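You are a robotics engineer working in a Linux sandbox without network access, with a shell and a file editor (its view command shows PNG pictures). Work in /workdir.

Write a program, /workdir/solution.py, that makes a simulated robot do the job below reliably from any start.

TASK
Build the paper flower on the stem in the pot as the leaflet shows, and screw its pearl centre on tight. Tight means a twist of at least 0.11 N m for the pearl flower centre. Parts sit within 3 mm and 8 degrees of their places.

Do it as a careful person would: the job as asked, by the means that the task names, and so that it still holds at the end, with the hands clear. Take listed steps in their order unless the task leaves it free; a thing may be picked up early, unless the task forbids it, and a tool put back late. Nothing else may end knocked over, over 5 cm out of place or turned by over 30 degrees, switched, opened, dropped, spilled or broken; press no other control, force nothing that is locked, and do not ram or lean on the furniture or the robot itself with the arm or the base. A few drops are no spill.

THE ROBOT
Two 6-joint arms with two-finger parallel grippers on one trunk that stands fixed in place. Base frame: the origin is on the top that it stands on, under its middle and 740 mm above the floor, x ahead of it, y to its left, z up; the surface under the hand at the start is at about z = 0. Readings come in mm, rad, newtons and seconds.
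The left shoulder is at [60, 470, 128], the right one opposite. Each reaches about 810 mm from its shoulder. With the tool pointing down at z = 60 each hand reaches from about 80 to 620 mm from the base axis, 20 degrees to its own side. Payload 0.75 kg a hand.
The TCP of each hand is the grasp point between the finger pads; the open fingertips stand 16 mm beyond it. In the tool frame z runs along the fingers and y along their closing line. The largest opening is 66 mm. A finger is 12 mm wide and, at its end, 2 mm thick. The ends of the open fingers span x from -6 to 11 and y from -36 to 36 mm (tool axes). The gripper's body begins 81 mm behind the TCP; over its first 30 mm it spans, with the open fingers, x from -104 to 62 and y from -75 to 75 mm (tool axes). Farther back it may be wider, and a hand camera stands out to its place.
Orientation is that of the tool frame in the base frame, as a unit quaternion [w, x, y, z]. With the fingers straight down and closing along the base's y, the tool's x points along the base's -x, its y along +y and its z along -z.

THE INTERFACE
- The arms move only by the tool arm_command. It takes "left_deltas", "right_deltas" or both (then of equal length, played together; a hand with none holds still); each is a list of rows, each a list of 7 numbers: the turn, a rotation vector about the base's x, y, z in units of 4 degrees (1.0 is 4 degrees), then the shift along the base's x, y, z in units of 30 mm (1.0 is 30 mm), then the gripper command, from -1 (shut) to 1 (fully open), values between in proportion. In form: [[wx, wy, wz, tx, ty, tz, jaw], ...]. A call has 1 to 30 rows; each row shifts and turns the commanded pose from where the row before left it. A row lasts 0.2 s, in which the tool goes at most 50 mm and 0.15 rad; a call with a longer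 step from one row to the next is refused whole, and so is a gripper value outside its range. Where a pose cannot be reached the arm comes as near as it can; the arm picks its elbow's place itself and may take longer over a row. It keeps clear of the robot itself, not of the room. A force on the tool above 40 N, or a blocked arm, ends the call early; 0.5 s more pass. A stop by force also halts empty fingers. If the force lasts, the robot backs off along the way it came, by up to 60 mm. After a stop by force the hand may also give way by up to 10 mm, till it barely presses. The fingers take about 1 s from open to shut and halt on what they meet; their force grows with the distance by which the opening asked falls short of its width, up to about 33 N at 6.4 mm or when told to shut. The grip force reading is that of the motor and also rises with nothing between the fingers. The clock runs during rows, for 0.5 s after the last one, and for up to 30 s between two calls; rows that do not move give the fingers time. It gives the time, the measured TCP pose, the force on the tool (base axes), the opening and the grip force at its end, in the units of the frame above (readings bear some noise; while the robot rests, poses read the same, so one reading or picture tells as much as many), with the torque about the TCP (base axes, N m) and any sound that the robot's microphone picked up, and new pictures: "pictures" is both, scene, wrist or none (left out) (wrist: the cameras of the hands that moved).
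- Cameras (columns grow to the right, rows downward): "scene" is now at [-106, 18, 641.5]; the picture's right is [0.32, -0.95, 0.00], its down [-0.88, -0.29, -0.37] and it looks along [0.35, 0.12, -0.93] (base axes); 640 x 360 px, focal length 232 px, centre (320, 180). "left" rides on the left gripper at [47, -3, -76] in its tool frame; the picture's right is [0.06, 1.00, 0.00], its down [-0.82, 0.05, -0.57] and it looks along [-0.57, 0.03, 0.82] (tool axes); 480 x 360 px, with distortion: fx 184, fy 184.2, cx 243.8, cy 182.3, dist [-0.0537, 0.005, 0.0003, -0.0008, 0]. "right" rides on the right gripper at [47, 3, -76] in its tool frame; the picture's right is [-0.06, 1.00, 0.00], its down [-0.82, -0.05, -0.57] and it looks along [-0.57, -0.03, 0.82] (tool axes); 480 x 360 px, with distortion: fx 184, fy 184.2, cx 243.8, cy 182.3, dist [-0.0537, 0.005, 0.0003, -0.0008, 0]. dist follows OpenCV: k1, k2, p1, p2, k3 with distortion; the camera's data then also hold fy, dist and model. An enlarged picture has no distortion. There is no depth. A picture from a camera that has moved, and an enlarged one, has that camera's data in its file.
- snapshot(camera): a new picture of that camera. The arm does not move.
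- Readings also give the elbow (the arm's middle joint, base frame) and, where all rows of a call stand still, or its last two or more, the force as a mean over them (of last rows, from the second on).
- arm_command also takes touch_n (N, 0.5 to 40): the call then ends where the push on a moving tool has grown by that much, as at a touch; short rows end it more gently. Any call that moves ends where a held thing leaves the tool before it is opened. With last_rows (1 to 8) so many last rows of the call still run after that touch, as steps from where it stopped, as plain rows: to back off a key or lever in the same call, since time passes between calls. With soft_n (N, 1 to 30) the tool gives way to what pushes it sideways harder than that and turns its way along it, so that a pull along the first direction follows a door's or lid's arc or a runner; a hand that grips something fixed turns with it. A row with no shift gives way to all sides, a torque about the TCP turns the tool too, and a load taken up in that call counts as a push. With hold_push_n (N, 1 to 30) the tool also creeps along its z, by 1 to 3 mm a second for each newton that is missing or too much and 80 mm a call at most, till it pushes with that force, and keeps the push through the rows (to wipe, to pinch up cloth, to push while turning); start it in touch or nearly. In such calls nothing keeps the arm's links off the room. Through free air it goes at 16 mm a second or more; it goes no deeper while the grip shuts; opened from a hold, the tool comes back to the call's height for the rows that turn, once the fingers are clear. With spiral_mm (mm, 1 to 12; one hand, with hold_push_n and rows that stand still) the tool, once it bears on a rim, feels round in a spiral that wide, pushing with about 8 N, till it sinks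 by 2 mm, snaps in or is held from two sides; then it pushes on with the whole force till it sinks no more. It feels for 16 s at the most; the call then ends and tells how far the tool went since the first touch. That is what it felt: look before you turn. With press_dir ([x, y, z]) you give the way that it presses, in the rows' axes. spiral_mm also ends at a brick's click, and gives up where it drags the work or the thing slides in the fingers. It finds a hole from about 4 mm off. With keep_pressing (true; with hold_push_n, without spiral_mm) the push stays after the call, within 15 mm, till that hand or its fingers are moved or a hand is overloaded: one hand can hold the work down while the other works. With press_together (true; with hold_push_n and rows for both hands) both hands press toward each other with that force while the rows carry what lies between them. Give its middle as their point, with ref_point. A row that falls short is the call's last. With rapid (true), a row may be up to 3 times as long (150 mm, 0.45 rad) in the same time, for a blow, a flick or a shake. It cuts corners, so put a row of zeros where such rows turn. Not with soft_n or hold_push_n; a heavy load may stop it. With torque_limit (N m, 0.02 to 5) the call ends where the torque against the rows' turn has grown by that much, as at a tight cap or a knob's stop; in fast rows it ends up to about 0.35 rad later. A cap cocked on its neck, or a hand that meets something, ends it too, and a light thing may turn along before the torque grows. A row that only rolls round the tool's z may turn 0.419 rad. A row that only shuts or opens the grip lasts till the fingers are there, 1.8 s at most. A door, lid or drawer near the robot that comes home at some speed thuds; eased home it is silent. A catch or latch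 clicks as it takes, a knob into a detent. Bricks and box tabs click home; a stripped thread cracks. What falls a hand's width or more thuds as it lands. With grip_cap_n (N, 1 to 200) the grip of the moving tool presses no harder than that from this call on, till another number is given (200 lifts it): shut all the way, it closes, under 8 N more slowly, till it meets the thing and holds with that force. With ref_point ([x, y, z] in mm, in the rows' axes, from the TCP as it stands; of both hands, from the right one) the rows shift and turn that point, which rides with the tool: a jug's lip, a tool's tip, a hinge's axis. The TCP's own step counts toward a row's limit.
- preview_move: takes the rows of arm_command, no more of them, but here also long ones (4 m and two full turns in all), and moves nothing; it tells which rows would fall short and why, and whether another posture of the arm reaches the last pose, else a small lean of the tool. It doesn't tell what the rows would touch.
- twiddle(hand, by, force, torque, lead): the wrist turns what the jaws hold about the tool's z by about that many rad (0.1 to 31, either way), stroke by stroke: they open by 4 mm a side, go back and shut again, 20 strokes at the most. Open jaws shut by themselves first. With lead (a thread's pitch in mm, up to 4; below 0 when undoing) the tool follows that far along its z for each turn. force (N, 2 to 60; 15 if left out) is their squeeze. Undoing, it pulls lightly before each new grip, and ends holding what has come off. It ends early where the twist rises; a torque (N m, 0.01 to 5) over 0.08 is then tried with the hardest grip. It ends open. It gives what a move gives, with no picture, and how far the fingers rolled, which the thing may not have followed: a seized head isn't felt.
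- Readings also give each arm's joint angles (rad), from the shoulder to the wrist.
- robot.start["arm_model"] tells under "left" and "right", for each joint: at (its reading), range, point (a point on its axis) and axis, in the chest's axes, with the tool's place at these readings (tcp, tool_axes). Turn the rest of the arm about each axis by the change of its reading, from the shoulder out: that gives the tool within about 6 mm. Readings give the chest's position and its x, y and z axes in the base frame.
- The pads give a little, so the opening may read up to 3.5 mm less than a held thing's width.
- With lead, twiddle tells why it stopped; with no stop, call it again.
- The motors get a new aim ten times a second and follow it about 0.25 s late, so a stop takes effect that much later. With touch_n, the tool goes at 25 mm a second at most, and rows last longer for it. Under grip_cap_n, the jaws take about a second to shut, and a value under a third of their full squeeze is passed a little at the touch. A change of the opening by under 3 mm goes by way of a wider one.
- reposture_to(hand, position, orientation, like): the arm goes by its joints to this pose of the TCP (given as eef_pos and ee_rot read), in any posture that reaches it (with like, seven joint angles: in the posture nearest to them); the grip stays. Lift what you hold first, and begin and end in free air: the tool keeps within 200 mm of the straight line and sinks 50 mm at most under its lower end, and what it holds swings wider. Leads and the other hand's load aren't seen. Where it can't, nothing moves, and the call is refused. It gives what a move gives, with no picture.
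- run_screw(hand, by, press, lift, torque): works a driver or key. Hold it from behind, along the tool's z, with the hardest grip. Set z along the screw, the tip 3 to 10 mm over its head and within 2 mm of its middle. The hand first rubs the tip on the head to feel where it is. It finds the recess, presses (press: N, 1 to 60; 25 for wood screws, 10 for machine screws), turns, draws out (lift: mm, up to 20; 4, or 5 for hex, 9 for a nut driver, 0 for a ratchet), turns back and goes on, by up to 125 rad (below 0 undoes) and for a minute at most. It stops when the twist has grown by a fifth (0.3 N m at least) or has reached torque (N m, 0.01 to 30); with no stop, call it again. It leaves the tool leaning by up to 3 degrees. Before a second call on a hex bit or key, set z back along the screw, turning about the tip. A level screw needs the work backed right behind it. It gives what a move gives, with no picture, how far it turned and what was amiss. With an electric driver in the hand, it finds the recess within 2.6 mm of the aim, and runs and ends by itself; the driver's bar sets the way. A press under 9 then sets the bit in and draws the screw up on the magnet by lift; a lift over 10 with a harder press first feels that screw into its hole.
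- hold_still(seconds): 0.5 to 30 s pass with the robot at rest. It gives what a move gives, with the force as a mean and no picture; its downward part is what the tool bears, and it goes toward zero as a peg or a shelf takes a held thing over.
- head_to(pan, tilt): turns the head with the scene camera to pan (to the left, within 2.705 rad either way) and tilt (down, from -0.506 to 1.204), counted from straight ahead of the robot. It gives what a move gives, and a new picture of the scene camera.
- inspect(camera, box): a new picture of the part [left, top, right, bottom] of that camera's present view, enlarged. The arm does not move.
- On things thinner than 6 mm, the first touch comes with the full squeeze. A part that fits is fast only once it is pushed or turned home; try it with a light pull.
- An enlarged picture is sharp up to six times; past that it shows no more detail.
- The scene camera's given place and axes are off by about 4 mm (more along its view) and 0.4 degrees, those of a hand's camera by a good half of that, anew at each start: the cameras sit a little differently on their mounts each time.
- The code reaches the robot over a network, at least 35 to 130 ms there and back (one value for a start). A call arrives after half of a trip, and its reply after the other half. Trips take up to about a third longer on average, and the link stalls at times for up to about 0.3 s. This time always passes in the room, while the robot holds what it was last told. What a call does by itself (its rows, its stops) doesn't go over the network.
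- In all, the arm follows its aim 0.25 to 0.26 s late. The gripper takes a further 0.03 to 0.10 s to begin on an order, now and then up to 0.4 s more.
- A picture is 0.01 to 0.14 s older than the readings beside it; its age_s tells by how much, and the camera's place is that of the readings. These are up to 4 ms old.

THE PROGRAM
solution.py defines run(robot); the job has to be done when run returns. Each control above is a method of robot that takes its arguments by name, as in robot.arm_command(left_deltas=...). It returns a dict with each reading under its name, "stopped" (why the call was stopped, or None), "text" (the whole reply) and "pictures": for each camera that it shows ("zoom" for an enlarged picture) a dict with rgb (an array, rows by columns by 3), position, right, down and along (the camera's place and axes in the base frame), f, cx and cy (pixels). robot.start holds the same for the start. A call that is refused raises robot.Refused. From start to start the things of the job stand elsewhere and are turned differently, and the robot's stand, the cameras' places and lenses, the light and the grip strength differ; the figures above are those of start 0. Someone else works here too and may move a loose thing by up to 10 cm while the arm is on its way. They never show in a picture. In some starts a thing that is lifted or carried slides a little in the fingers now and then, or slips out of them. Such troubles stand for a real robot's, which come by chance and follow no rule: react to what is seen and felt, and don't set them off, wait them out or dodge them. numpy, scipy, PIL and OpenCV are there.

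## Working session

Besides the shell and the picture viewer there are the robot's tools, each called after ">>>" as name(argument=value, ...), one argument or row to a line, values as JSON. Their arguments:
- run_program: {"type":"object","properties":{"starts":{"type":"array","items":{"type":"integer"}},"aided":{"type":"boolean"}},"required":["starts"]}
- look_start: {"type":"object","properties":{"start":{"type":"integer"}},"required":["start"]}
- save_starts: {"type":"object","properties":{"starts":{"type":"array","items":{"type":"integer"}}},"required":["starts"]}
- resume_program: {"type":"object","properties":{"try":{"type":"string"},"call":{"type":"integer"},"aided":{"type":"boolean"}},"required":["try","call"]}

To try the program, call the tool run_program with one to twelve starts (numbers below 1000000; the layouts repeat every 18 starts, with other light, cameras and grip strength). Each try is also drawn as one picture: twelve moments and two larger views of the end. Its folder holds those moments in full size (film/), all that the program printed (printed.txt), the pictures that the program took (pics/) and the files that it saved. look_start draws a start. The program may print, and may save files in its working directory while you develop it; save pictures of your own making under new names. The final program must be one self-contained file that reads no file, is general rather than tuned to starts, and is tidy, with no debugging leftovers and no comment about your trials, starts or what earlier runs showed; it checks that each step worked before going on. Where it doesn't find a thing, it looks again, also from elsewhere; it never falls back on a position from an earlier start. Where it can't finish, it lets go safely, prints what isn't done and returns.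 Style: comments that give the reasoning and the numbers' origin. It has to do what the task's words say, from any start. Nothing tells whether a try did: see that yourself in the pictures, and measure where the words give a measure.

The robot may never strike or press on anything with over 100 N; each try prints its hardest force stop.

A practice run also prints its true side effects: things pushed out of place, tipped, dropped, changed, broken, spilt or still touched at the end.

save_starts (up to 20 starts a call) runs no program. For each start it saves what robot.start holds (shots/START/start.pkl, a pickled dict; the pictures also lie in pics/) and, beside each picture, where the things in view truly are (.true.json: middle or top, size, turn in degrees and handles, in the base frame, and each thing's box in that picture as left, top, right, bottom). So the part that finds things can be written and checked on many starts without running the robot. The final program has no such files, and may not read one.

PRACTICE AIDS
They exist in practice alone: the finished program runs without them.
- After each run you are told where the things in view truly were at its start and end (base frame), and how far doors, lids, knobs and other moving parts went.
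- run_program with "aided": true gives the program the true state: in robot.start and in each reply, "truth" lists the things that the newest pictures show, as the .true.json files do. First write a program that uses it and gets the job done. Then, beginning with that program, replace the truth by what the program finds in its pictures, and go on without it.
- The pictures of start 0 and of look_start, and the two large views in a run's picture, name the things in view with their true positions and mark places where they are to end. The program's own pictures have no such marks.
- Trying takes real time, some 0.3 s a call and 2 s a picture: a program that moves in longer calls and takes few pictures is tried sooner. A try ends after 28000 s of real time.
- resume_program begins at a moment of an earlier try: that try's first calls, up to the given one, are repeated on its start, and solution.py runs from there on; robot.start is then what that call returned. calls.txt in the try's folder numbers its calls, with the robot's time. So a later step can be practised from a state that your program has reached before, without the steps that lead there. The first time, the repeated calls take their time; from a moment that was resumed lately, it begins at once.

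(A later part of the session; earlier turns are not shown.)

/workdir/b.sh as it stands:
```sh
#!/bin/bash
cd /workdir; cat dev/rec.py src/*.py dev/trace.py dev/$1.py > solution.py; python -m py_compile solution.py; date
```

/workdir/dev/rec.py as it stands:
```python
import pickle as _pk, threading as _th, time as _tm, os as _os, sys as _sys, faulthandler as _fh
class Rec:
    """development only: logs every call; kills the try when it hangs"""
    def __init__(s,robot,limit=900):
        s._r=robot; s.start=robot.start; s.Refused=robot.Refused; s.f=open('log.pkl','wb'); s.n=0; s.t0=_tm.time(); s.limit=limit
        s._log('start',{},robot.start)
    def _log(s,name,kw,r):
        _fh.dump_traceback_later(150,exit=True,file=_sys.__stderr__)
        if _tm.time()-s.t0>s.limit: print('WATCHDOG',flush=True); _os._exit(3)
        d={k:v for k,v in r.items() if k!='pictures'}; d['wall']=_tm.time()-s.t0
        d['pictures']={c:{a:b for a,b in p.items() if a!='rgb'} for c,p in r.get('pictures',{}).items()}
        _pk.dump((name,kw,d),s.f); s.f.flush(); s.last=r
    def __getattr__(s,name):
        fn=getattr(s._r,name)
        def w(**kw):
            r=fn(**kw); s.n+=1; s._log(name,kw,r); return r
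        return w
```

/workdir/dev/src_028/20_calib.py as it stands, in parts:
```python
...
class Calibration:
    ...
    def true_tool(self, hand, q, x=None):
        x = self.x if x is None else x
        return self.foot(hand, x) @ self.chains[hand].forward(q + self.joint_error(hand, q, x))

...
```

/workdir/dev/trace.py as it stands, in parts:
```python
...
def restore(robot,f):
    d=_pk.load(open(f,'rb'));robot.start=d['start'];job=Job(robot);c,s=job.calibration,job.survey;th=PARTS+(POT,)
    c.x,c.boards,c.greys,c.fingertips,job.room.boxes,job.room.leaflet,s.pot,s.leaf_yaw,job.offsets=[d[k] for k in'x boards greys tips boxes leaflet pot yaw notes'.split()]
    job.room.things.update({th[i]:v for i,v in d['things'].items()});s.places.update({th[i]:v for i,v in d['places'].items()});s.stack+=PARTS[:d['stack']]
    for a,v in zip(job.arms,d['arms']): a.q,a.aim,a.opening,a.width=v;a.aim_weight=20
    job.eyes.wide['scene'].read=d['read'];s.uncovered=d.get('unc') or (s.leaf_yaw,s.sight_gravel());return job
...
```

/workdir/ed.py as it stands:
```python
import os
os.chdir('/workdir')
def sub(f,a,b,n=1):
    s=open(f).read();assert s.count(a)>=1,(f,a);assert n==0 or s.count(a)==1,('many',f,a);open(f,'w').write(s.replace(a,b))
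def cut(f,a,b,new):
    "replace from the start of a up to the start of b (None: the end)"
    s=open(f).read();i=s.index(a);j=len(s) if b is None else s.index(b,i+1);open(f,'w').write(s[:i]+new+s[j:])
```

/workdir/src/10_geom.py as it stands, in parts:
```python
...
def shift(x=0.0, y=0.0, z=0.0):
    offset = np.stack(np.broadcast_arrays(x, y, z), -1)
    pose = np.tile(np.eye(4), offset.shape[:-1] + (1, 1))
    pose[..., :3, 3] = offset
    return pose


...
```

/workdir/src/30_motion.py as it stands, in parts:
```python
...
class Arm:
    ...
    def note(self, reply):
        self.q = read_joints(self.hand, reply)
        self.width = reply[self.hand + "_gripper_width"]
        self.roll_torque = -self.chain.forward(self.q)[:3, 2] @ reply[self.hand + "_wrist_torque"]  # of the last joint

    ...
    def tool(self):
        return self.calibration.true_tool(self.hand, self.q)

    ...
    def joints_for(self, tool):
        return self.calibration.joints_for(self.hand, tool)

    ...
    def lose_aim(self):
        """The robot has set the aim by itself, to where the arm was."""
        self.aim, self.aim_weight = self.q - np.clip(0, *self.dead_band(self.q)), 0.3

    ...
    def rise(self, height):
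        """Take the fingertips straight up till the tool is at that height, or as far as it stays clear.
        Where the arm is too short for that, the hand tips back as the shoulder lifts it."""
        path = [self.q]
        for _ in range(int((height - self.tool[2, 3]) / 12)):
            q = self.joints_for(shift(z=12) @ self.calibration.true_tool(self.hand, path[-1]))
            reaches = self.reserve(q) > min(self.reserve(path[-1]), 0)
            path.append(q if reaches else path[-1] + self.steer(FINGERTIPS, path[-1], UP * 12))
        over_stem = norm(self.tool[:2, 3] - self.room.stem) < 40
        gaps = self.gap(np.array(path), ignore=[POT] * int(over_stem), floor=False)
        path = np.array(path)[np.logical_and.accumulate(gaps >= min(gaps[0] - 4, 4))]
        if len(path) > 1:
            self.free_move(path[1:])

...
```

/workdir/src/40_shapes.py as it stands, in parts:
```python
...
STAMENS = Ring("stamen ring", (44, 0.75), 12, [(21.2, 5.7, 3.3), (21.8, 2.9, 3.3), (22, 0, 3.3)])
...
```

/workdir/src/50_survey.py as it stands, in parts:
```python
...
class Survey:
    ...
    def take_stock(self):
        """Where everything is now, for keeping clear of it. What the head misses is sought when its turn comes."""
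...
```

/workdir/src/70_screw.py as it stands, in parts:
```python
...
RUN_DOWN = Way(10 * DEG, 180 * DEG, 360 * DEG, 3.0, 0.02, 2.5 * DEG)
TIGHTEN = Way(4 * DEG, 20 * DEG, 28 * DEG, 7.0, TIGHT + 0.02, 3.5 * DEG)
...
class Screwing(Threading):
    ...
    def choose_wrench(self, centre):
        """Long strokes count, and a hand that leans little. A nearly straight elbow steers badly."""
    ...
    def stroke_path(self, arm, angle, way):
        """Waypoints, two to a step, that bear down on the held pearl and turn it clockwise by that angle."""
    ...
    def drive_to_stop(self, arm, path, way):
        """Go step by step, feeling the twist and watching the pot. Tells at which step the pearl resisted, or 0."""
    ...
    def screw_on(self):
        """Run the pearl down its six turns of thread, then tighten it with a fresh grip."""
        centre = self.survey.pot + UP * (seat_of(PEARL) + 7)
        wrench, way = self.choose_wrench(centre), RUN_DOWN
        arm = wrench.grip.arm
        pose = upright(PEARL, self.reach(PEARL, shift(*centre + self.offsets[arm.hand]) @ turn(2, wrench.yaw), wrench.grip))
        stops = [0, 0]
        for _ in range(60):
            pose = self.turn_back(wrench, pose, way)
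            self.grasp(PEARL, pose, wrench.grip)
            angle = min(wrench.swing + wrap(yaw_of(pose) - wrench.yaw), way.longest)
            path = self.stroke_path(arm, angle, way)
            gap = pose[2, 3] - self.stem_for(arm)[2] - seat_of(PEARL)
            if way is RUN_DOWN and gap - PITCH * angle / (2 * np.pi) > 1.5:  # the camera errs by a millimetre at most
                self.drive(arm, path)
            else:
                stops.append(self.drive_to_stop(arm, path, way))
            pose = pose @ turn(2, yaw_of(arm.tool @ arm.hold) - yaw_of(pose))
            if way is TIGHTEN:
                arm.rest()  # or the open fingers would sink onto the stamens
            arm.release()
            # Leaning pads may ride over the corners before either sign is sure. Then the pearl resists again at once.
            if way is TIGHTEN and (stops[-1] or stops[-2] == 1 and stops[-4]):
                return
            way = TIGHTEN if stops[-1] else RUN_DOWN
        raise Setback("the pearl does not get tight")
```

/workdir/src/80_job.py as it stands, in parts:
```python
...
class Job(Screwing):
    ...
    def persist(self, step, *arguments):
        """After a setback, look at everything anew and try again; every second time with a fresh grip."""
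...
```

```bash
cd /workdir && cat > e_.py <<'E'
from ed import *
f='src/70_screw.py'
sub(f,"        stops = [0, 0]\n","")
sub(f,"wrench, way = self.choose_wrench(centre), RUN_DOWN","wrench, way, last_way = self.choose_wrench(centre), RUN_DOWN, None")
sub(f,"path = self.stroke_path(arm, angle, way)\n","path, stop = self.stroke_path(arm, angle, way), 0\n")
sub(f,"stops.append(self.drive_to_stop(arm, path, way))","stop = self.drive_to_stop(arm, path, way)")
sub(f,"""            if way is TIGHTEN and (stops[-1] or stops[-2] == 1 and stops[-4]):
                return
            way = TIGHTEN if stops[-1] else RUN_DOWN
""","""            if (stop and way is TIGHTEN) or (stop == 1 and last_way is TIGHTEN):
                return
            way, last_way = TIGHTEN if stop else RUN_DOWN, way
""")
f='src/30_motion.py'
sub(f,"""        for _ in range(int((height - self.tool[2, 3]) / 12)):
            q = self.joints_for(shift(z=12) @ self.calibration.true_tool(self.hand, path[-1]))
""","""        for q in self.joints_for(shift(z=np.arange(12, max(height - self.tool[2, 3], 0), 12.0)) @ self.tool):
""")
E
./py e_.py; cat > dev/tx.py <<'E'
def run(robot):
    robot=_R[0]=Rec(robot,2500);st=robot.start;job=restore(robot,'/workdir/runs/037_start22/state_6.pkl')
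    for a in job.arms: a.note(st);a.lose_aim()
    job.arms[0].opening=36
    job.survey.take_stock()
    job.persist(job.put_on,STAMENS)
E
./b.sh tx
```

```text
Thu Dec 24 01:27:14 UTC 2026
```

>>> resume_program(
  try="037_start22",
  call=358,
  aided=true,
)

```text
start 22: the program ran to its end; ended at 591 s after 87 calls; force stops 0; side effects: none; picture: runs/038_start22/film.png
truly, at the start (base frame, mm): weighted flower pot middle [266.0, -13.0, 99.0], turned -176.0 degrees; green paper leaf pair middle [427.0, -214.0, 18.0], turned 65.0 degrees; green stem sleeve middle [398.0, -23.0, 23.0], turned -47.0 degrees; teal paper calyx middle [151.0, -312.0, 8.0], turned 91.0 degrees; large purple petal ring middle [406.0, 331.0, 21.0], turned 92.0 degrees; pink petal ring middle [245.0, 330.0, 18.0], turned -88.0 degrees; small white petal ring middle [304.0, -293.0, 13.0], turned 156.0 degrees; yellow stamen ring middle [203.0, 215.0, 11.0], turned -26.0 degrees; pearl flower centre middle [137.0, -19.0, 12.0], turned 3.0 degrees; leaf board middle [324.0, -263.0, 3.0], turned -89.0 degrees; flower leaflet middle [623.0, -27.0, 133.0], turned -93.0 degrees; petal board middle [349.0, 264.0, 3.0], turned -88.0 degrees
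truly, at the end (base frame, mm): weighted flower pot middle [266.0, -13.0, 99.0], turned -176.0 degrees; green paper leaf pair middle [265.0, -14.0, 82.0], turned 145.0 degrees; green stem sleeve middle [266.0, -14.0, 104.0], turned -172.0 degrees; teal paper calyx middle [270.0, -12.0, 133.0], turned 23.0 degrees; large purple petal ring middle [266.0, -13.0, 154.0], turned 176.0 degrees; pink petal ring middle [266.0, -13.0, 162.0], turned 145.0 degrees; small white petal ring middle [265.0, -16.0, 170.0], turned -108.0 degrees; yellow stamen ring middle [265.0, -14.0, 181.0], turned 89.0 degrees; pearl flower centre middle [137.0, -19.0, 12.0], turned 3.0 degrees; orange t-shirt middle [297.0, 537.0, 40.0], its own corners (two of the hem, then the upper outer ends) [[378.0, 557.0, 11.0], [298.0, 570.0, 6.0], [224.0, 604.0, 6.0], [329.0, 459.0, 11.0]], the middle of its top edge [217.0, 499.0, 16.0], 19% lying open; t-shirt tray middle [383.0, 543.0, 23.0], turned -90.0 degrees; blue t-shirt middle [467.0, 549.0, 34.0], its own corners (two of the hem, then the upper outer ends) [[514.0, 572.0, 6.0], [501.0, 512.0, 5.0], [479.0, 470.0, 5.0], [436.0, 579.0, 5.0]], the middle of its top edge [480.0, 493.0, 33.0], 19% lying open; leaf board middle [325.0, -263.0, 3.0], turned -89.0 degrees; petal board middle [349.0, 264.0, 3.0], turned -88.0 degrees
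```

```bash
cd /workdir && ls && wc -l src/*.py && cat b.sh r.sh l.sh
```

```text
__pycache__
a_.py
an.py
b.sh
c3.py
c4.py
cal1.py
cal2.py
cal6.pkl
dev
e_.py
ed.py
fr.py
l.sh
lay.py
lib.py
mont.py
pics
py
r.sh
runs
shots
solution.py
src
start0
   151 src/10_geom.py
   317 src/20_calib.py
   378 src/30_motion.py
   329 src/40_shapes.py
    98 src/45_held.py
   257 src/50_survey.py
   318 src/60_job.py
   132 src/70_screw.py
   105 src/80_job.py
  2085 total
#!/bin/bash
cd /workdir; cat dev/rec.py src/*.py dev/trace.py dev/$1.py > solution.py; python -m py_compile solution.py; date
#!/bin/bash
# r.sh run state upto: build a resumed try
cd /workdir; (echo "STATE='/workdir/runs/$1/state_$2.pkl';UPTO=${3:-9}"; cat dev/${4:-res}.py) > dev/tx.py; ./b.sh tx; grep "STATE $2" runs/$1/trace.txt
#!/bin/bash
# trace of the newest runs
cd /workdir; n=$(ls runs | tail -1 | cut -d_ -f1)
for d in runs/${n}_*; do echo "== $d"; grep -E "${1:-.}" $d/trace.txt | cut -c1-${2:-230}; tail -4 $d/printed.txt; done
```

```bash
cd /workdir && cat src/10_geom.py src/20_calib.py src/30_motion.py
```

```text
import itertools
from collections import namedtuple
from functools import cached_property

import cv2
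import numpy as np
from scipy.interpolate import CubicSpline
from scipy.spatial.transform import Rotation

# ------------------------------------------------------------------------------------------------
# Geometry. Millimetres and radians; a pose is a 4 x 4 matrix, and most helpers take stacks of them.
# ------------------------------------------------------------------------------------------------

DEG = np.pi / 180
UP = np.array([0.0, 0.0, 1.0])
norm = np.linalg.norm


def unit(v):
    return v / (norm(v, axis=-1, keepdims=True) + 1e-12)


def wrap(angle, period=2 * np.pi):
    return (angle + period / 2) % period - period / 2


def turn(axis, angle):
    """Turn about the x, y or z axis (0, 1, 2)."""
    angle = np.asarray(angle, float)
    pose = np.zeros(angle.shape + (4, 4))
    i, j = (axis + 1) % 3, (axis + 2) % 3
    pose[..., axis, axis] = pose[..., 3, 3] = 1
    pose[..., i, i] = pose[..., j, j] = np.cos(angle)
    pose[..., j, i] = np.sin(angle)
    pose[..., i, j] = -pose[..., j, i]
    return pose


def shift(x=0.0, y=0.0, z=0.0):
    offset = np.stack(np.broadcast_arrays(x, y, z), -1)
    pose = np.tile(np.eye(4), offset.shape[:-1] + (1, 1))
    pose[..., :3, 3] = offset
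    return pose


def motion(six):
    """Pose from a rotation vector and a shift."""
    pose = np.eye(4)
    pose[:3, :3] = cv2.Rodrigues(np.array(six[:3], float))[0]
    pose[:3, 3] = six[3:]
    return pose


def rotvec(pose):
    return Rotation.from_matrix(pose[..., :3, :3]).as_rotvec()


def inverse(pose):
    return np.linalg.inv(pose)


def apply(pose, points):
    points = np.asarray(points, float)
    if points.ndim == 1:
        return pose[..., :3, :3] @ points + pose[..., :3, 3]
    return points @ np.swapaxes(pose[..., :3, :3], -1, -2) + pose[..., None, :3, 3]


def between(a, b, share):
    """The pose that share of the way from a to b, on a straight line."""
    pose = a @ motion([*rotvec(inverse(a) @ b) * share, 0, 0, 0])
    pose[:3, 3] += (b - a)[:3, 3] * share
    return pose


def tilt_of(pose):
    return np.arccos(np.clip(pose[..., 2, 2], -1, 1))


def yaw_of(pose):
    """Turn about the vertical that is left when the pose is stood upright the shortest way."""
    return np.arctan2(pose[1, 0] - pose[0, 1], pose[0, 0] + pose[1, 1])


def circle(radius, z, count):
    angle = np.arange(count) * 2 * np.pi / count
    return np.c_[radius * np.cos(angle), radius * np.sin(angle), np.full(count, float(z))]


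class Chain:
    """One arm as robot.start["arm_model"] gives it: a turret, two links and a ball wrist."""

    JOINTS = [0, 1, 3, 4, 5, 6]  # the third of the seven readings is a fixed dummy

    def __init__(self, start, hand):
        model = start["arm_model"][hand]
        points = np.array(model["point"])
        upper = points[3] - points[1]
        self.limits = np.array(model["range"])[self.JOINTS]
        self.sense = model["axis"][0][2]  # the arms mirror each other
        self.shoulder = points[1] + np.round(start["chest position"])
        self.upper, self.fore = norm(upper), norm(points[5] - points[3])
        self.hand = norm(model["tcp"] - points[5])
        self.crank = np.arctan2(np.cross(model["axis"][1], UP) @ upper, upper[2]) - model["at"][1]

    def links(self, q):
        """Elbow point, wrist point and tool pose."""
        q = np.moveaxis(np.asarray(q, float), -1, 0)
        turret = turn(2, self.sense * q[0])
        elbow = self.shoulder + (turret @ turn(1, q[1] + self.crank))[..., :3, 2] * self.upper
        fore = turret @ turn(1, q[1] + q[2])
        wrist = elbow + fore[..., :3, 2] * self.fore
        tool = fore @ turn(2, self.sense * q[3]) @ turn(1, q[4]) @ turn(2, self.sense * q[5])
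        tool[..., :3, 3] = wrist + tool[..., :3, 2] * self.hand
        return elbow, wrist, tool

    def corner(self, q):
        """The upper arm is cranked: its corner sticks out 60 mm behind the elbow."""
        pose = turn(2, self.sense * q[..., 0]) @ turn(1, q[..., 1])
        return self.shoulder + pose[..., :3, 2] * self.upper * np.cos(self.crank)

    def forward(self, q):
        return self.links(q)[2]

    def solve(self, tool):
        """Joint angles with the elbow up and the wrist bent forward. Out of reach, the elbow comes out straight."""
        reach = tool[..., :3, 3] - tool[..., :3, 2] * self.hand - self.shoulder
        heading = np.arctan2(reach[..., 1], reach[..., 0])
        cosine = ((reach ** 2).sum(-1) - self.upper ** 2 - self.fore ** 2) / (2 * self.upper * self.fore)
        bend = np.arccos(np.clip(cosine, -1, 1))
        lean = (np.arctan2(norm(reach[..., :2], axis=-1), reach[..., 2])
                - np.arctan2(self.fore * np.sin(bend), self.upper + self.fore * np.cos(bend)))
        rest = turn(1, -lean - bend) @ turn(2, -heading) @ tool
        return np.stack([self.sense * heading, lean - self.crank, bend + self.crank,
                         self.sense * np.arctan2(rest[..., 1, 2], rest[..., 0, 2]), tilt_of(rest),
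                         self.sense * np.arctan2(rest[..., 2, 1], -rest[..., 2, 0])], -1)

    def levers(self, q):
        """How far the weight hangs out beyond the shoulder and the elbow, in metres."""
        elbow, wrist, tool = self.links(q)
        out = turn(2, self.sense * np.asarray(q)[..., 0])[..., :3, 0]
        hand = (wrist + tool[..., :3, 3]) / 2
        fore = ((wrist + hand) / 2 - elbow) * out
        return np.stack([((elbow - self.shoulder) * out + 0.6 * fore).sum(-1), fore.sum(-1)], -1) / 1000

    def wrist_levers(self, q):
        """How fast the hand's direction sinks with the forearm's roll and with the wrist's bend."""
        q = np.moveaxis(np.asarray(q, float), -1, 0)
        pitch = q[1] + q[2]
        return np.stack([-np.sin(pitch) * np.sin(q[3]) * np.sin(q[4]),
                         np.cos(pitch) * np.sin(q[4]) + np.sin(pitch) * np.cos(q[3]) * np.cos(q[4])], -1)


# ------------------------------------------------------------------------------------------------
# Pictures, and the calibration that turns the motors' readings into true poses
# ------------------------------------------------------------------------------------------------

HANDS = ("left", "right")
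BOARD_SIZES = ((290, 300), (290, 260))  # the two work boards, along x and y
BOARD_TOP = 6.0
FINGERTIPS = np.array([0.0, 0.0, 16.0])  # in tool axes
ANY = "any"  # stands for a colour where all that is known is that it differs from its neighbour's
BOARD_BORDER = 5.5  # width of the wooden strip round each board


def read_pose(picture):
    pose = shift(*picture["position"])
    axes = np.array([picture["right"], picture["down"], picture["along"]]).T
    pose[:3, :3] = Rotation.from_matrix(axes).as_matrix()
    return pose


def read_joints(hand, reply):
    """These are less noisy than the reading of the tool's pose."""
    return np.array(reply[hand + "_joint angles"])[Chain.JOINTS]


def sample(image, pixels):
    """Bilinear samples of an image; zero outside it."""
    flat = np.nan_to_num(pixels.reshape(-1, 2), nan=-9).astype(np.float32)
    rows = -(-len(flat) // 1024) + 1  # cv2.remap takes no very long rows
    values = cv2.remap(image, np.resize(flat, (rows, 1024, 2)), None, cv2.INTER_LINEAR)
    return values.reshape(rows * 1024, -1)[:len(flat)].reshape(pixels.shape[:-1] + image.shape[2:])


def blur(image, sigma):
    return cv2.GaussianBlur(image.astype(np.float32), (0, 0), sigma)


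def disc(radius):
    return cv2.getStructuringElement(cv2.MORPH_ELLIPSE, (2 * int(radius) + 1,) * 2)


def robust_fit(misses, x, spread, rounds):
    """Gauss-Newton with Cauchy weights. misses(x) counts in standard deviations; x is expected
    within spread of zero. Gives the best x and its covariance."""
    for _ in range(rounds):
        miss = misses(x)
        slope = np.stack([misses(x + step) - miss for step in np.diag(spread * 1e-4)], 1) * 1e4
        weighted = slope.T / (1 + (miss / 2) ** 2)
        covariance = inverse(weighted @ slope + np.eye(len(x)))
        x = x - spread * (covariance @ (weighted @ miss + x / spread))
    return x, covariance * np.outer(spread, spread)


class View:
    """A picture with its lens. Its pose follows the calibration as that improves."""

    def __init__(self, picture, camera, calibration):
        self.camera, self.calibration = camera, calibration
        self.rgb = np.asarray(picture["rgb"], np.float32)
        self.size = np.array(self.rgb.shape[1::-1])
        self.f = np.array([picture["f"], picture.get("fy", picture["f"])])
        self.centre = np.array([picture["cx"], picture["cy"]]) - 0.5  # pixel middles are whole numbers here
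        self.dist = np.array(picture.get("dist", np.zeros(5)), float)
        self.read = read_pose(picture)
        self.layers = {}
        if camera in HANDS:
            self.q = calibration.chains[camera].solve(self.read @ inverse(calibration.mounts[camera]))
        self.pose = calibration.camera_poses([self])[0]

    @property
    def eye(self):
        return self.pose[:3, 3]

    def to_pixels(self, local):
        """Pixels of points given in the camera's own axes."""
        xy = np.clip(local[..., :2] / np.maximum(local[..., 2:], 1.0), -3, 3)
        if self.dist.any():
            k1, k2, p1, p2, _ = self.dist
            r2 = (xy ** 2).sum(-1, keepdims=True)
            xy = xy * (1 + k1 * r2 + k2 * r2 ** 2 + 2 * xy @ [[p2], [p1]]) + r2 * [p2, p1]
        return xy * self.f + self.centre

    def project(self, points, pose=None):
        return self.to_pixels(apply(inverse(self.pose if pose is None else pose), points))

    def rays(self, pixels):
        xy = (np.asarray(pixels, float) - self.centre) / self.f
        xy = cv2.undistortPoints(xy.reshape(-1, 1, 2), np.eye(3), self.dist).reshape(xy.shape)
        return unit(xy @ self.pose[:3, :2].T + self.pose[:3, 2])

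    def on_level(self, pixels, z):
        rays = self.rays(pixels)
        return self.eye + rays * (z - self.eye[2]) / np.minimum(rays[..., 2:], -1e-3)

    def scale(self, point):
        """Pixels per millimetre at that point."""
        return self.f[0] / max((point - self.eye) @ self.pose[:3, 2], 30.0)

    def inside(self, pixels, margin=0):
        return ((pixels >= margin) & (pixels <= self.size - 1 - margin)).all(-1)

    @cached_property
    def chroma(self):
        """Colour as a complex number: its angle is the hue, its size the saturation."""
        rgb = blur(self.rgb, 0.8)
        level = rgb.mean(2) + 12
        fading = np.minimum(130 / level, 1)[..., None]  # a cast shows less in the highlights
        red, green, blue = np.moveaxis(rgb / self.calibration.grey(self.camera) ** fading, -1, 0)
        return (red - (green + blue) / 2 + 0.866j * (green - blue)) / level

    @cached_property
    def black(self):
        """Where the robot's own black parts may be."""
        return ((blur(self.rgb.max(2), 0.8) < 55) & (abs(self.chroma) < 0.25)).astype(np.float32)

    def layer(self, colour):
        """From 0 to 1, how much each pixel has of a colour (hue, saturation); for None, its brightness."""
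        if colour not in self.layers:
            if colour == ANY:
                layer = blur(np.log(self.rgb + 25), 1.2)
            elif colour is None:
                layer = 1.5 * np.log(self.rgb.mean(2) + 20)
            else:
                along = self.chroma * np.exp(-1j * colour[0] * DEG) / colour[1]
                layer = np.clip(1.6 * (along.real - 1.5 * abs(along.imag)) - 0.45, 0, 1)
                if colour[1] <= 0.1:  # nearly white: the tint tells it in the shade, the brightness in the light
                    layer = 0.6 * layer + self.layer(None)
            self.layers[colour] = blur(layer, 0.9)
        return self.layers[colour]


class Calibration:
    """The hands truly stand some degrees off their readings. That is well described by a zero error
    of each joint, some sag under weight, the seat of each arm's foot and that of each camera. All are fitted
    together to the wooden borders of the two boards, as seen by all three cameras."""

    # Expected size of: joint zeros, sag of shoulder and elbow per metre of lever, sag of the wrist,
    # the camera's turn and shift on its mount, the turn and shift of the arm's foot.
    ARM = np.r_[np.array([0.6, 0.5, 0.7, 3, 2.5, 3.5, 0.7, 0.8, 0.2]) * DEG,
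                [0.25 * DEG] * 3, [2.5] * 3, [0.3 * DEG] * 3, [2.0] * 3]
    SCENE = np.r_[[0.4 * DEG] * 3, 4, 4, 6]
    BOARD = np.r_[2 * DEG, 12, 12]
    SPREAD = np.r_[ARM, ARM, SCENE, BOARD, BOARD]
    SLOTS = {"left": slice(0, 21), "right": slice(21, 42), "scene": slice(42, 48), "boards": slice(48, 54)}

    def __init__(self, start):
        self.chains = {hand: Chain(start, hand) for hand in HANDS}
        self.mounts = {hand: inverse(chain.forward(read_joints(hand, start))) @ read_pose(start["pictures"][hand])
                       for hand, chain in self.chains.items()}
        self.x = np.zeros(len(self.SPREAD))
        self.covariance = np.diag(self.SPREAD ** 2)
        self.boards = []
        self.sightings = []
        self.fingertips = {}  # the point midway between them, in each hand camera's axes
        self.greys = {camera: [] for camera in start["pictures"]}

    def grey(self, camera):
        """This camera's colour cast, as it shows on the grey boards."""
        return np.median(self.greys[camera] or [np.ones(3)], 0).astype(np.float32)

    def joint_error(self, hand, q, x):
        arm, chain = x[self.SLOTS[hand]], self.chains[hand]
        error = np.zeros(np.shape(q)) + arm[:6]
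        error[..., 1:3] += arm[6:8] * chain.levers(q)
        error[..., 3:5] += arm[8] * chain.wrist_levers(q)
        return error

    def foot(self, hand, x):
        place = self.chains[hand].shoulder[:2]
        return shift(*place) @ motion(x[self.SLOTS[hand]][15:]) @ shift(*-place)

    def true_tool(self, hand, q, x=None):
        x = self.x if x is None else x
        return self.foot(hand, x) @ self.chains[hand].forward(q + self.joint_error(hand, q, x))

    def joints_for(self, hand, tool):
        """The readings at which the tool truly has this pose."""
        q = self.chains[hand].solve(inverse(self.foot(hand, self.x)) @ tool)
        return q - self.joint_error(hand, q - self.x[self.SLOTS[hand]][:6], self.x)

    def mount(self, hand, x=None):
        x = self.x if x is None else x
        return self.mounts[hand] @ motion(x[self.SLOTS[hand]][9:15])

    def camera_poses(self, views, x=None):
        """True poses of some views of one camera."""
        x = self.x if x is None else x
        camera = views[0].camera
        if camera == "scene":
            return np.array([view.read for view in views]) @ motion(x[self.SLOTS[camera]])
        return self.true_tool(camera, np.array([view.q for view in views]), x) @ self.mount(camera, x)

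    @staticmethod
    def border(size, along=0.0, inset=BOARD_BORDER / 2):
        """Points round a board's top face, in the board's axes."""
< truncated lines 348-560 >
    @property
    def tool(self):
        return self.calibration.true_tool(self.hand, self.q)

    @property
    def load(self):
        """Balls of what is held, in tool axes."""
        return self.held.balls_at(self.hold) if self.held else NO_LOAD

    def joints_for(self, tool):
        return self.calibration.joints_for(self.hand, tool)

    def dead_band(self, q):
        """Reading minus aim of each joint after turning up, and after turning down (measured by
        stepping each to and fro). In between, friction holds the joint."""
        low = np.zeros(np.shape(q)) + [-3.3, -5.3, -5.4, -3.3, -2.7, -3.7]
        high = np.zeros(np.shape(q)) + [2.8, 14.1, 5.5, 3.3, 5.7, 3.7]
        low[..., 1:3] += [28, 7] * self.chain.levers(q)  # sag and friction grow with the load
        high[..., 1:3] += [85, 25] * self.chain.levers(q)
        return low / 1000, high / 1000

    def balls(self, q, opening, load=None):
        """Fingers, hand, forearm, upper arm and load as balls in the base frame."""
        fingers = (FINGER_BALLS + [0, opening / 2, 0, 0])[:, None] * [[1, 1, 1, 1], [1, -1, 1, 1]]
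        local = np.concatenate([fingers.reshape(-1, 4), HAND_BALLS, self.load if load is None else load])
        elbow, wrist, _ = self.chain.links(q)
        links = [wrist + (elbow - wrist) * share for share in (0.15, 0.3, 0.5, 0.75, 1)] + [self.chain.corner(q)]
        centres = np.concatenate([np.stack(links, -2),
                                  apply(self.calibration.true_tool(self.hand, q), local[:, :3])], -2)
        radii = np.broadcast_to(np.r_[36, 34, 30, 34, 42, 42, local[:, 3]], centres.shape[:-1])
        return np.concatenate([centres, radii[..., None]], -1)

    def reserve(self, q):
        """How far (rad) the posture is from a joint's end, a straight elbow or a straight wrist."""
        ends = np.minimum(q - self.chain.limits[:, 0], self.chain.limits[:, 1] - q).min(-1)
        return np.min([ends - 0.04, q[..., 2] - self.chain.crank - 0.3, q[..., 4] - 0.3], 0)

    def gap(self, q, opening=None, load=None, ignore=(), floor=True):
        """Least distance (mm) of the arm from the room and from itself.
        Without floor, the fingertips and the load may come down to the bench."""
        balls = self.balls(q, max(self.opening, self.width) if opening is None else opening, load)
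        body = balls[..., 10:14 + len(HAND_BALLS), :]  # from the fingers' roots to the wrist
        low = balls if floor else body
        gap = np.minimum(self.room.gap(balls, (self.hand, *ignore)), (low[..., 2] - low[..., 3]).min(-1) - BOARD_TOP)
        for k in range(3):
            apart = norm(body[..., :-3, :3] - balls[..., k:k + 1, :3], axis=-1) - body[..., :-3, 3]
            gap = np.minimum(gap, 3 * (apart.min(-1) - balls[..., k, 3]))  # known well, so it counts threefold
        return gap

    def clearance(self, q, *conditions):
        """The same, but far below 0 for a posture that is out of reach."""
        return np.where(self.reserve(q) > 0, self.gap(q, *conditions), NO_WAY)

    def follow(self, path, leave=()):
        """Play joint waypoints, one a row. A joint that is to turn is aimed at the edge of its dead band,
        any other at the middle, where it stays put. The joints listed in leave keep their aims."""
        held, sense, aims = self.q.copy(), np.zeros(6), [self.aim]
        for q in np.clip(path, *(self.chain.limits + [0.015, -0.015]).T):
            turning = (abs(q - held) > 0.001) | ((q - held) * sense > 0)
            sense = np.where(turning, np.sign(q - held), sense)
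            held = np.where(turning, q, held)
            low, high = self.dead_band(held)
            aim = held - (low + high) / 2 + sense * (high - low) / 2
            aim[list(leave)] = self.aim[list(leave)]
            aims += list(self.spaced(aims[-1], aim, 48, 0.145))
        return self.play(aims[1:] + aims[-1:])  # the arm needs a row more to get there

    def rest(self):
        """Take the pull off all joints, so that the arm does not creep on."""
        self.follow([self.q])

    def play(self, aims):
        """Send the motors through these aims. Tells why they were stopped on the way, if they were."""
        for first in range(0, len(aims), 30):
            part = np.array([self.aim, *aims[first:first + 30]])
            poses = self.chain.forward(part)
            rows = np.c_[rotvec(poses[1:] @ inverse(poses[:-1])) / (4 * DEG), np.diff(poses[:, :3, 3], axis=0) / 30,
                         np.full(len(part) - 1, 2 * self.opening / FULL_OPENING - 1)]
            reply = self.robot.arm_command(**{self.hand + "_deltas": rows.tolist()})
            self.note(reply)
            self.aim = part[-1]
            if reply["stopped"] or "as far as the arm can" in reply["text"]:
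                self.lose_aim()
                return reply["stopped"] or "it cannot go that far"
        return None

    def lose_aim(self):
        """The robot has set the aim by itself, to where the arm was."""
        self.aim, self.aim_weight = self.q - np.clip(0, *self.dead_band(self.q)), 0.3

    def mend_aim(self, before):
        """After a free move, each joint that turned shows where the motors are really aiming. Stick-slip scatters
        that by 4 mrad, so it is averaged: over few moves where the arm is nearly straight, since there
        a millimetre's drift of the aim is worth 10 mrad at the elbow."""
        low, high = self.dead_band(self.q)
        lag = self.q - self.aim
        expected = np.where(self.q - before > 0.003, low, np.where(self.q - before < -0.003, high, np.clip(lag, low, high)))
        memory = 3 if self.q[2] - self.chain.crank < 0.9 else 15
        self.aim_weight = min(self.aim_weight + 1, memory) if abs(lag - expected).max() < 0.05 else 1.3
        self.aim = self.aim + (lag - expected) / self.aim_weight

    def spaced(self, start, end, stride, angle):
        """Waypoints after start, so close that the tool moves by stride (mm) and angle at most."""
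        poses = self.chain.forward(np.linspace(start, end, 9))
        need = max(norm(np.diff(poses[:, :3, 3], axis=0), axis=1).max() / stride,
                   norm(rotvec(poses[1:] @ inverse(poses[:-1])), axis=1).max() / angle, abs(end - start).max() / 8 / 0.15)
        return np.linspace(start, end, int(need * 8) + 2)[1:]

    def free_move(self, path):
        before = self.q if len(path) < 3 else path[-3]
        stop = self.follow(path)
        if stop:
            raise Setback(f"the {self.hand} arm was stopped: {stop}")
        self.mend_aim(before if len(path) < 3 else before + self.q - path[-1])

    def line_to(self, tool, stride):
        start = self.tool
        count = int(max(norm((tool - start)[:3, 3]) / stride, norm(rotvec(tool @ inverse(start))) / 0.08)) + 1
        path = self.joints_for(np.array([between(start, tool, (k + 1) / count) for k in range(count)]))
        if self.reserve(path).min() < min(self.reserve(self.q), 0) - 0.12:
            raise Setback(f"the {self.hand} arm cannot reach that far")
        return path

    def glide(self, tool, stride=12.0):
        """Move the tool on a straight line."""
        self.free_move(self.line_to(tool, stride))
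        self.rest()

    def rise(self, height):
        """Take the fingertips straight up till the tool is at that height, or as far as it stays clear.
        Where the arm is too short for that, the hand tips back as the shoulder lifts it."""
        path = [self.q]
        for q in self.joints_for(shift(z=np.arange(12, max(height - self.tool[2, 3], 0), 12.0)) @ self.tool):
            reaches = self.reserve(q) > min(self.reserve(path[-1]), 0)
            path.append(q if reaches else path[-1] + self.steer(FINGERTIPS, path[-1], UP * 12))
        over_stem = norm(self.tool[:2, 3] - self.room.stem) < 40
        gaps = self.gap(np.array(path), ignore=[POT] * int(over_stem), floor=False)
        path = np.array(path)[np.logical_and.accumulate(gaps >= min(gaps[0] - 4, 4))]
        if len(path) > 1:
            self.free_move(path[1:])

    def rates(self, point, q):
        """How fast a point of the tool moves with each joint (mm per rad)."""
        places = apply(self.calibration.true_tool(self.hand, q + np.eye(7, 6) * 1e-3), point)
        return (places[:6] - places[6]) * 1e3

    @property
    def strain(self):
        """How far each joint's aim lies beyond what friction accounts for: it presses on something."""
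        low, high = self.dead_band(self.q)
        return self.aim - np.clip(self.aim, self.q - high, self.q - low)

    def steer(self, point, q, step):
        """Turns of the joints that move a point of the tool by that step. The shoulder sets its height. The two
        light wrist joints steer it: they stick least, and on their short lever a slip counts least."""
        turns = np.zeros(6)
        turns[[1, 3, 4]] = np.linalg.solve(self.rates(point, q)[[1, 3, 4]].T, step)
        return turns

    def nudge(self, point, step):
        """Move a point of the tool a little or, where it is held back, press that much harder."""
        turns = self.strain + self.steer(point, self.q, step)
        turns[1] *= step[2] != 0
        self.follow([self.q + turns], leave=(0, 2, 5))

    def settle(self, point, target, tolerance):
        """Bring a point of the tool over the target."""
        for _ in range(8):
            miss = (target - apply(self.tool, point)) * [1, 1, 0]
            if norm(miss) < tolerance:
                break
            self.nudge(point, 0.8 * miss)

    def feed(self, point, target, force):
        """Lower a point of the tool to the target in small steps, steering it back onto the plumb line each time:
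        on a chamfer the soft wrist would swerve and jam. Gives up at about that force (N). Tells whether it got there."""
        stalls = 0
        for _ in range(40):
            miss = target - apply(self.tool, point)
            stalled = -self.strain[1] * STIFFNESS[1] / self.rates(point, self.q)[1, 2] > force
            stalls += stalled
            if miss[2] > -0.5 or stalls > 3:
                break
            self.nudge(point, np.r_[np.clip(miss[:2], -1.5, 1.5), -0.1 if stalled else max(miss[2], -2)])
        return miss[2] > -0.5

    def route(self, goal):
        """Corners of a clear way through joint space: direct, or by one or two postures in between."""
        ends = np.array([self.q, goal])
        margins = np.minimum(self.gap(ends) - 2, 20)
        places = self.chain.forward(ends)[:, :3, 3]

        def clear(a, b):
            # 20 mm are kept, except next to an end that itself has less.
            path = np.linspace(a, b, 28, axis=-2)
            away = norm(self.chain.forward(path)[..., None, :3, 3] - places, axis=-1)
            return (self.gap(path) > np.minimum((margins + away / 6).min(-1), 20)).all(-1)

        def length(a, b):
            return norm((a - b) * [3, 3, 2, 1, 1, 0.7], axis=-1)

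        if clear(*ends):
            return [goal]
        random = np.random.default_rng(0)
        vias = (self.q + (goal - self.q) * random.uniform(-0.1, 1.1, (1500, 6)) + random.uniform(0.1, 1, (1500, 1))
                * random.normal([0, -0.4, 0, 0, 0, 0], [0.3, 0.3, 0.4, 0.3, 0.4, 0.3], (1500, 6)))
        vias = vias[self.clearance(vias) > 20]
        vias = vias[np.argsort(length(self.q, vias) + length(vias, goal))]
        firsts, seconds = [], []
        for batch in np.array_split(vias, 30):
            there, back = clear(self.q, batch), clear(batch, goal)
            if (there & back).any():
                return [batch[there & back][0], goal]
            firsts, seconds = firsts + list(batch[there][:2]), seconds + list(batch[back][:2])
            if len(firsts) > 5 and len(seconds) > 5:
                pairs = np.array(list(itertools.product(firsts[-6:], seconds[-6:])))
                pairs = pairs[clear(pairs[:, 0], pairs[:, 1])]
                if len(pairs):
                    return [*pairs[0], goal]
        raise Setback(f"no clear way for the {self.hand} arm")

    def travel(self, goal):
        """Go to a posture by a clear way."""
        for _ in range(3):
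            corners = [self.q] + self.route(goal)
            path = np.concatenate([self.spaced(a, b, 35, 0.125) for a, b in zip(corners, corners[1:])])
            self.free_move(path)
            if abs(self.q - goal).max() < 0.03:
                return
        raise Setback(f"the {self.hand} arm does not get to its goal")

    def park(self):
        """Up and out to its own side, where the arm hides nothing from the head. A load stays over the bench."""
        goal = self.chain.solve(shift(250, (300 if self.held else 480) * self.side, 300) @ turn(1, 165 * DEG))
        if abs(self.q - goal).max() > 0.1:
            self.travel(goal)

    def set_opening(self, opening):
        self.opening = opening
        rows = [[0.0] * 6 + [2 * opening / FULL_OPENING - 1]] * 2
        self.note(self.robot.arm_command(**{self.hand + "_deltas": rows}))

    def release(self):
        self.set_opening(self.held.breadth(self.hold) + 2 * EASE)
        self.held = None

    @property
    def grips(self):
        return -4.5 < self.width - self.held.breadth(self.hold) < 2.5  # the pads give by up to 3.5 mm

    def check_grip(self):
        if not self.grips:
            raise Setback(f"the {self.held.name} is not in the fingers")


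class Eyes:
    """Takes pictures."""

    def __init__(self, robot, calibration, room):
        self.robot, self.calibration, self.room = robot, calibration, room
        self.wide = {camera: View(picture, camera, calibration) for camera, picture in robot.start["pictures"].items()}

    def turn_head(self, pan, tilt):
        picture = self.robot.head_to(pan=pan, tilt=tilt)["pictures"]["scene"]
        self.wide["scene"] = View(picture, "scene", self.calibration)
        return self.wide["scene"]

    def snapshot(self, camera):
        self.wide[camera] = View(self.robot.snapshot(camera=camera)["pictures"][camera], camera, self.calibration)
        return self.wide[camera]

    def zoom(self, camera, points):
        """An enlarged picture that holds these points."""
        wide = self.wide[camera]
        if camera == "scene":
            pose = self.calibration.camera_poses([wide])[0]
        else:
            pose = self.room.arms[camera].tool @ self.calibration.mount(camera)
        pixels = np.clip(wide.project(points, pose), 0, wide.size)
        size = wide.size * np.clip((np.ptp(pixels, axis=0) / wide.size).max(), 1 / 6, 0.95)  # sharp up to six times
        corner = np.clip((pixels.min(0) + pixels.max(0) - size) / 2, 0, wide.size - size)
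        box = np.round(np.r_[corner, corner + size]).astype(int).tolist()
        return View(self.robot.inspect(camera=camera, box=box)["pictures"]["zoom"], camera, self.calibration)

    def zoom_on(self, camera, centre, radius):
        return self.zoom(camera, centre + np.r_[circle(radius, 0, 12), [UP * radius, -UP * radius]])
```

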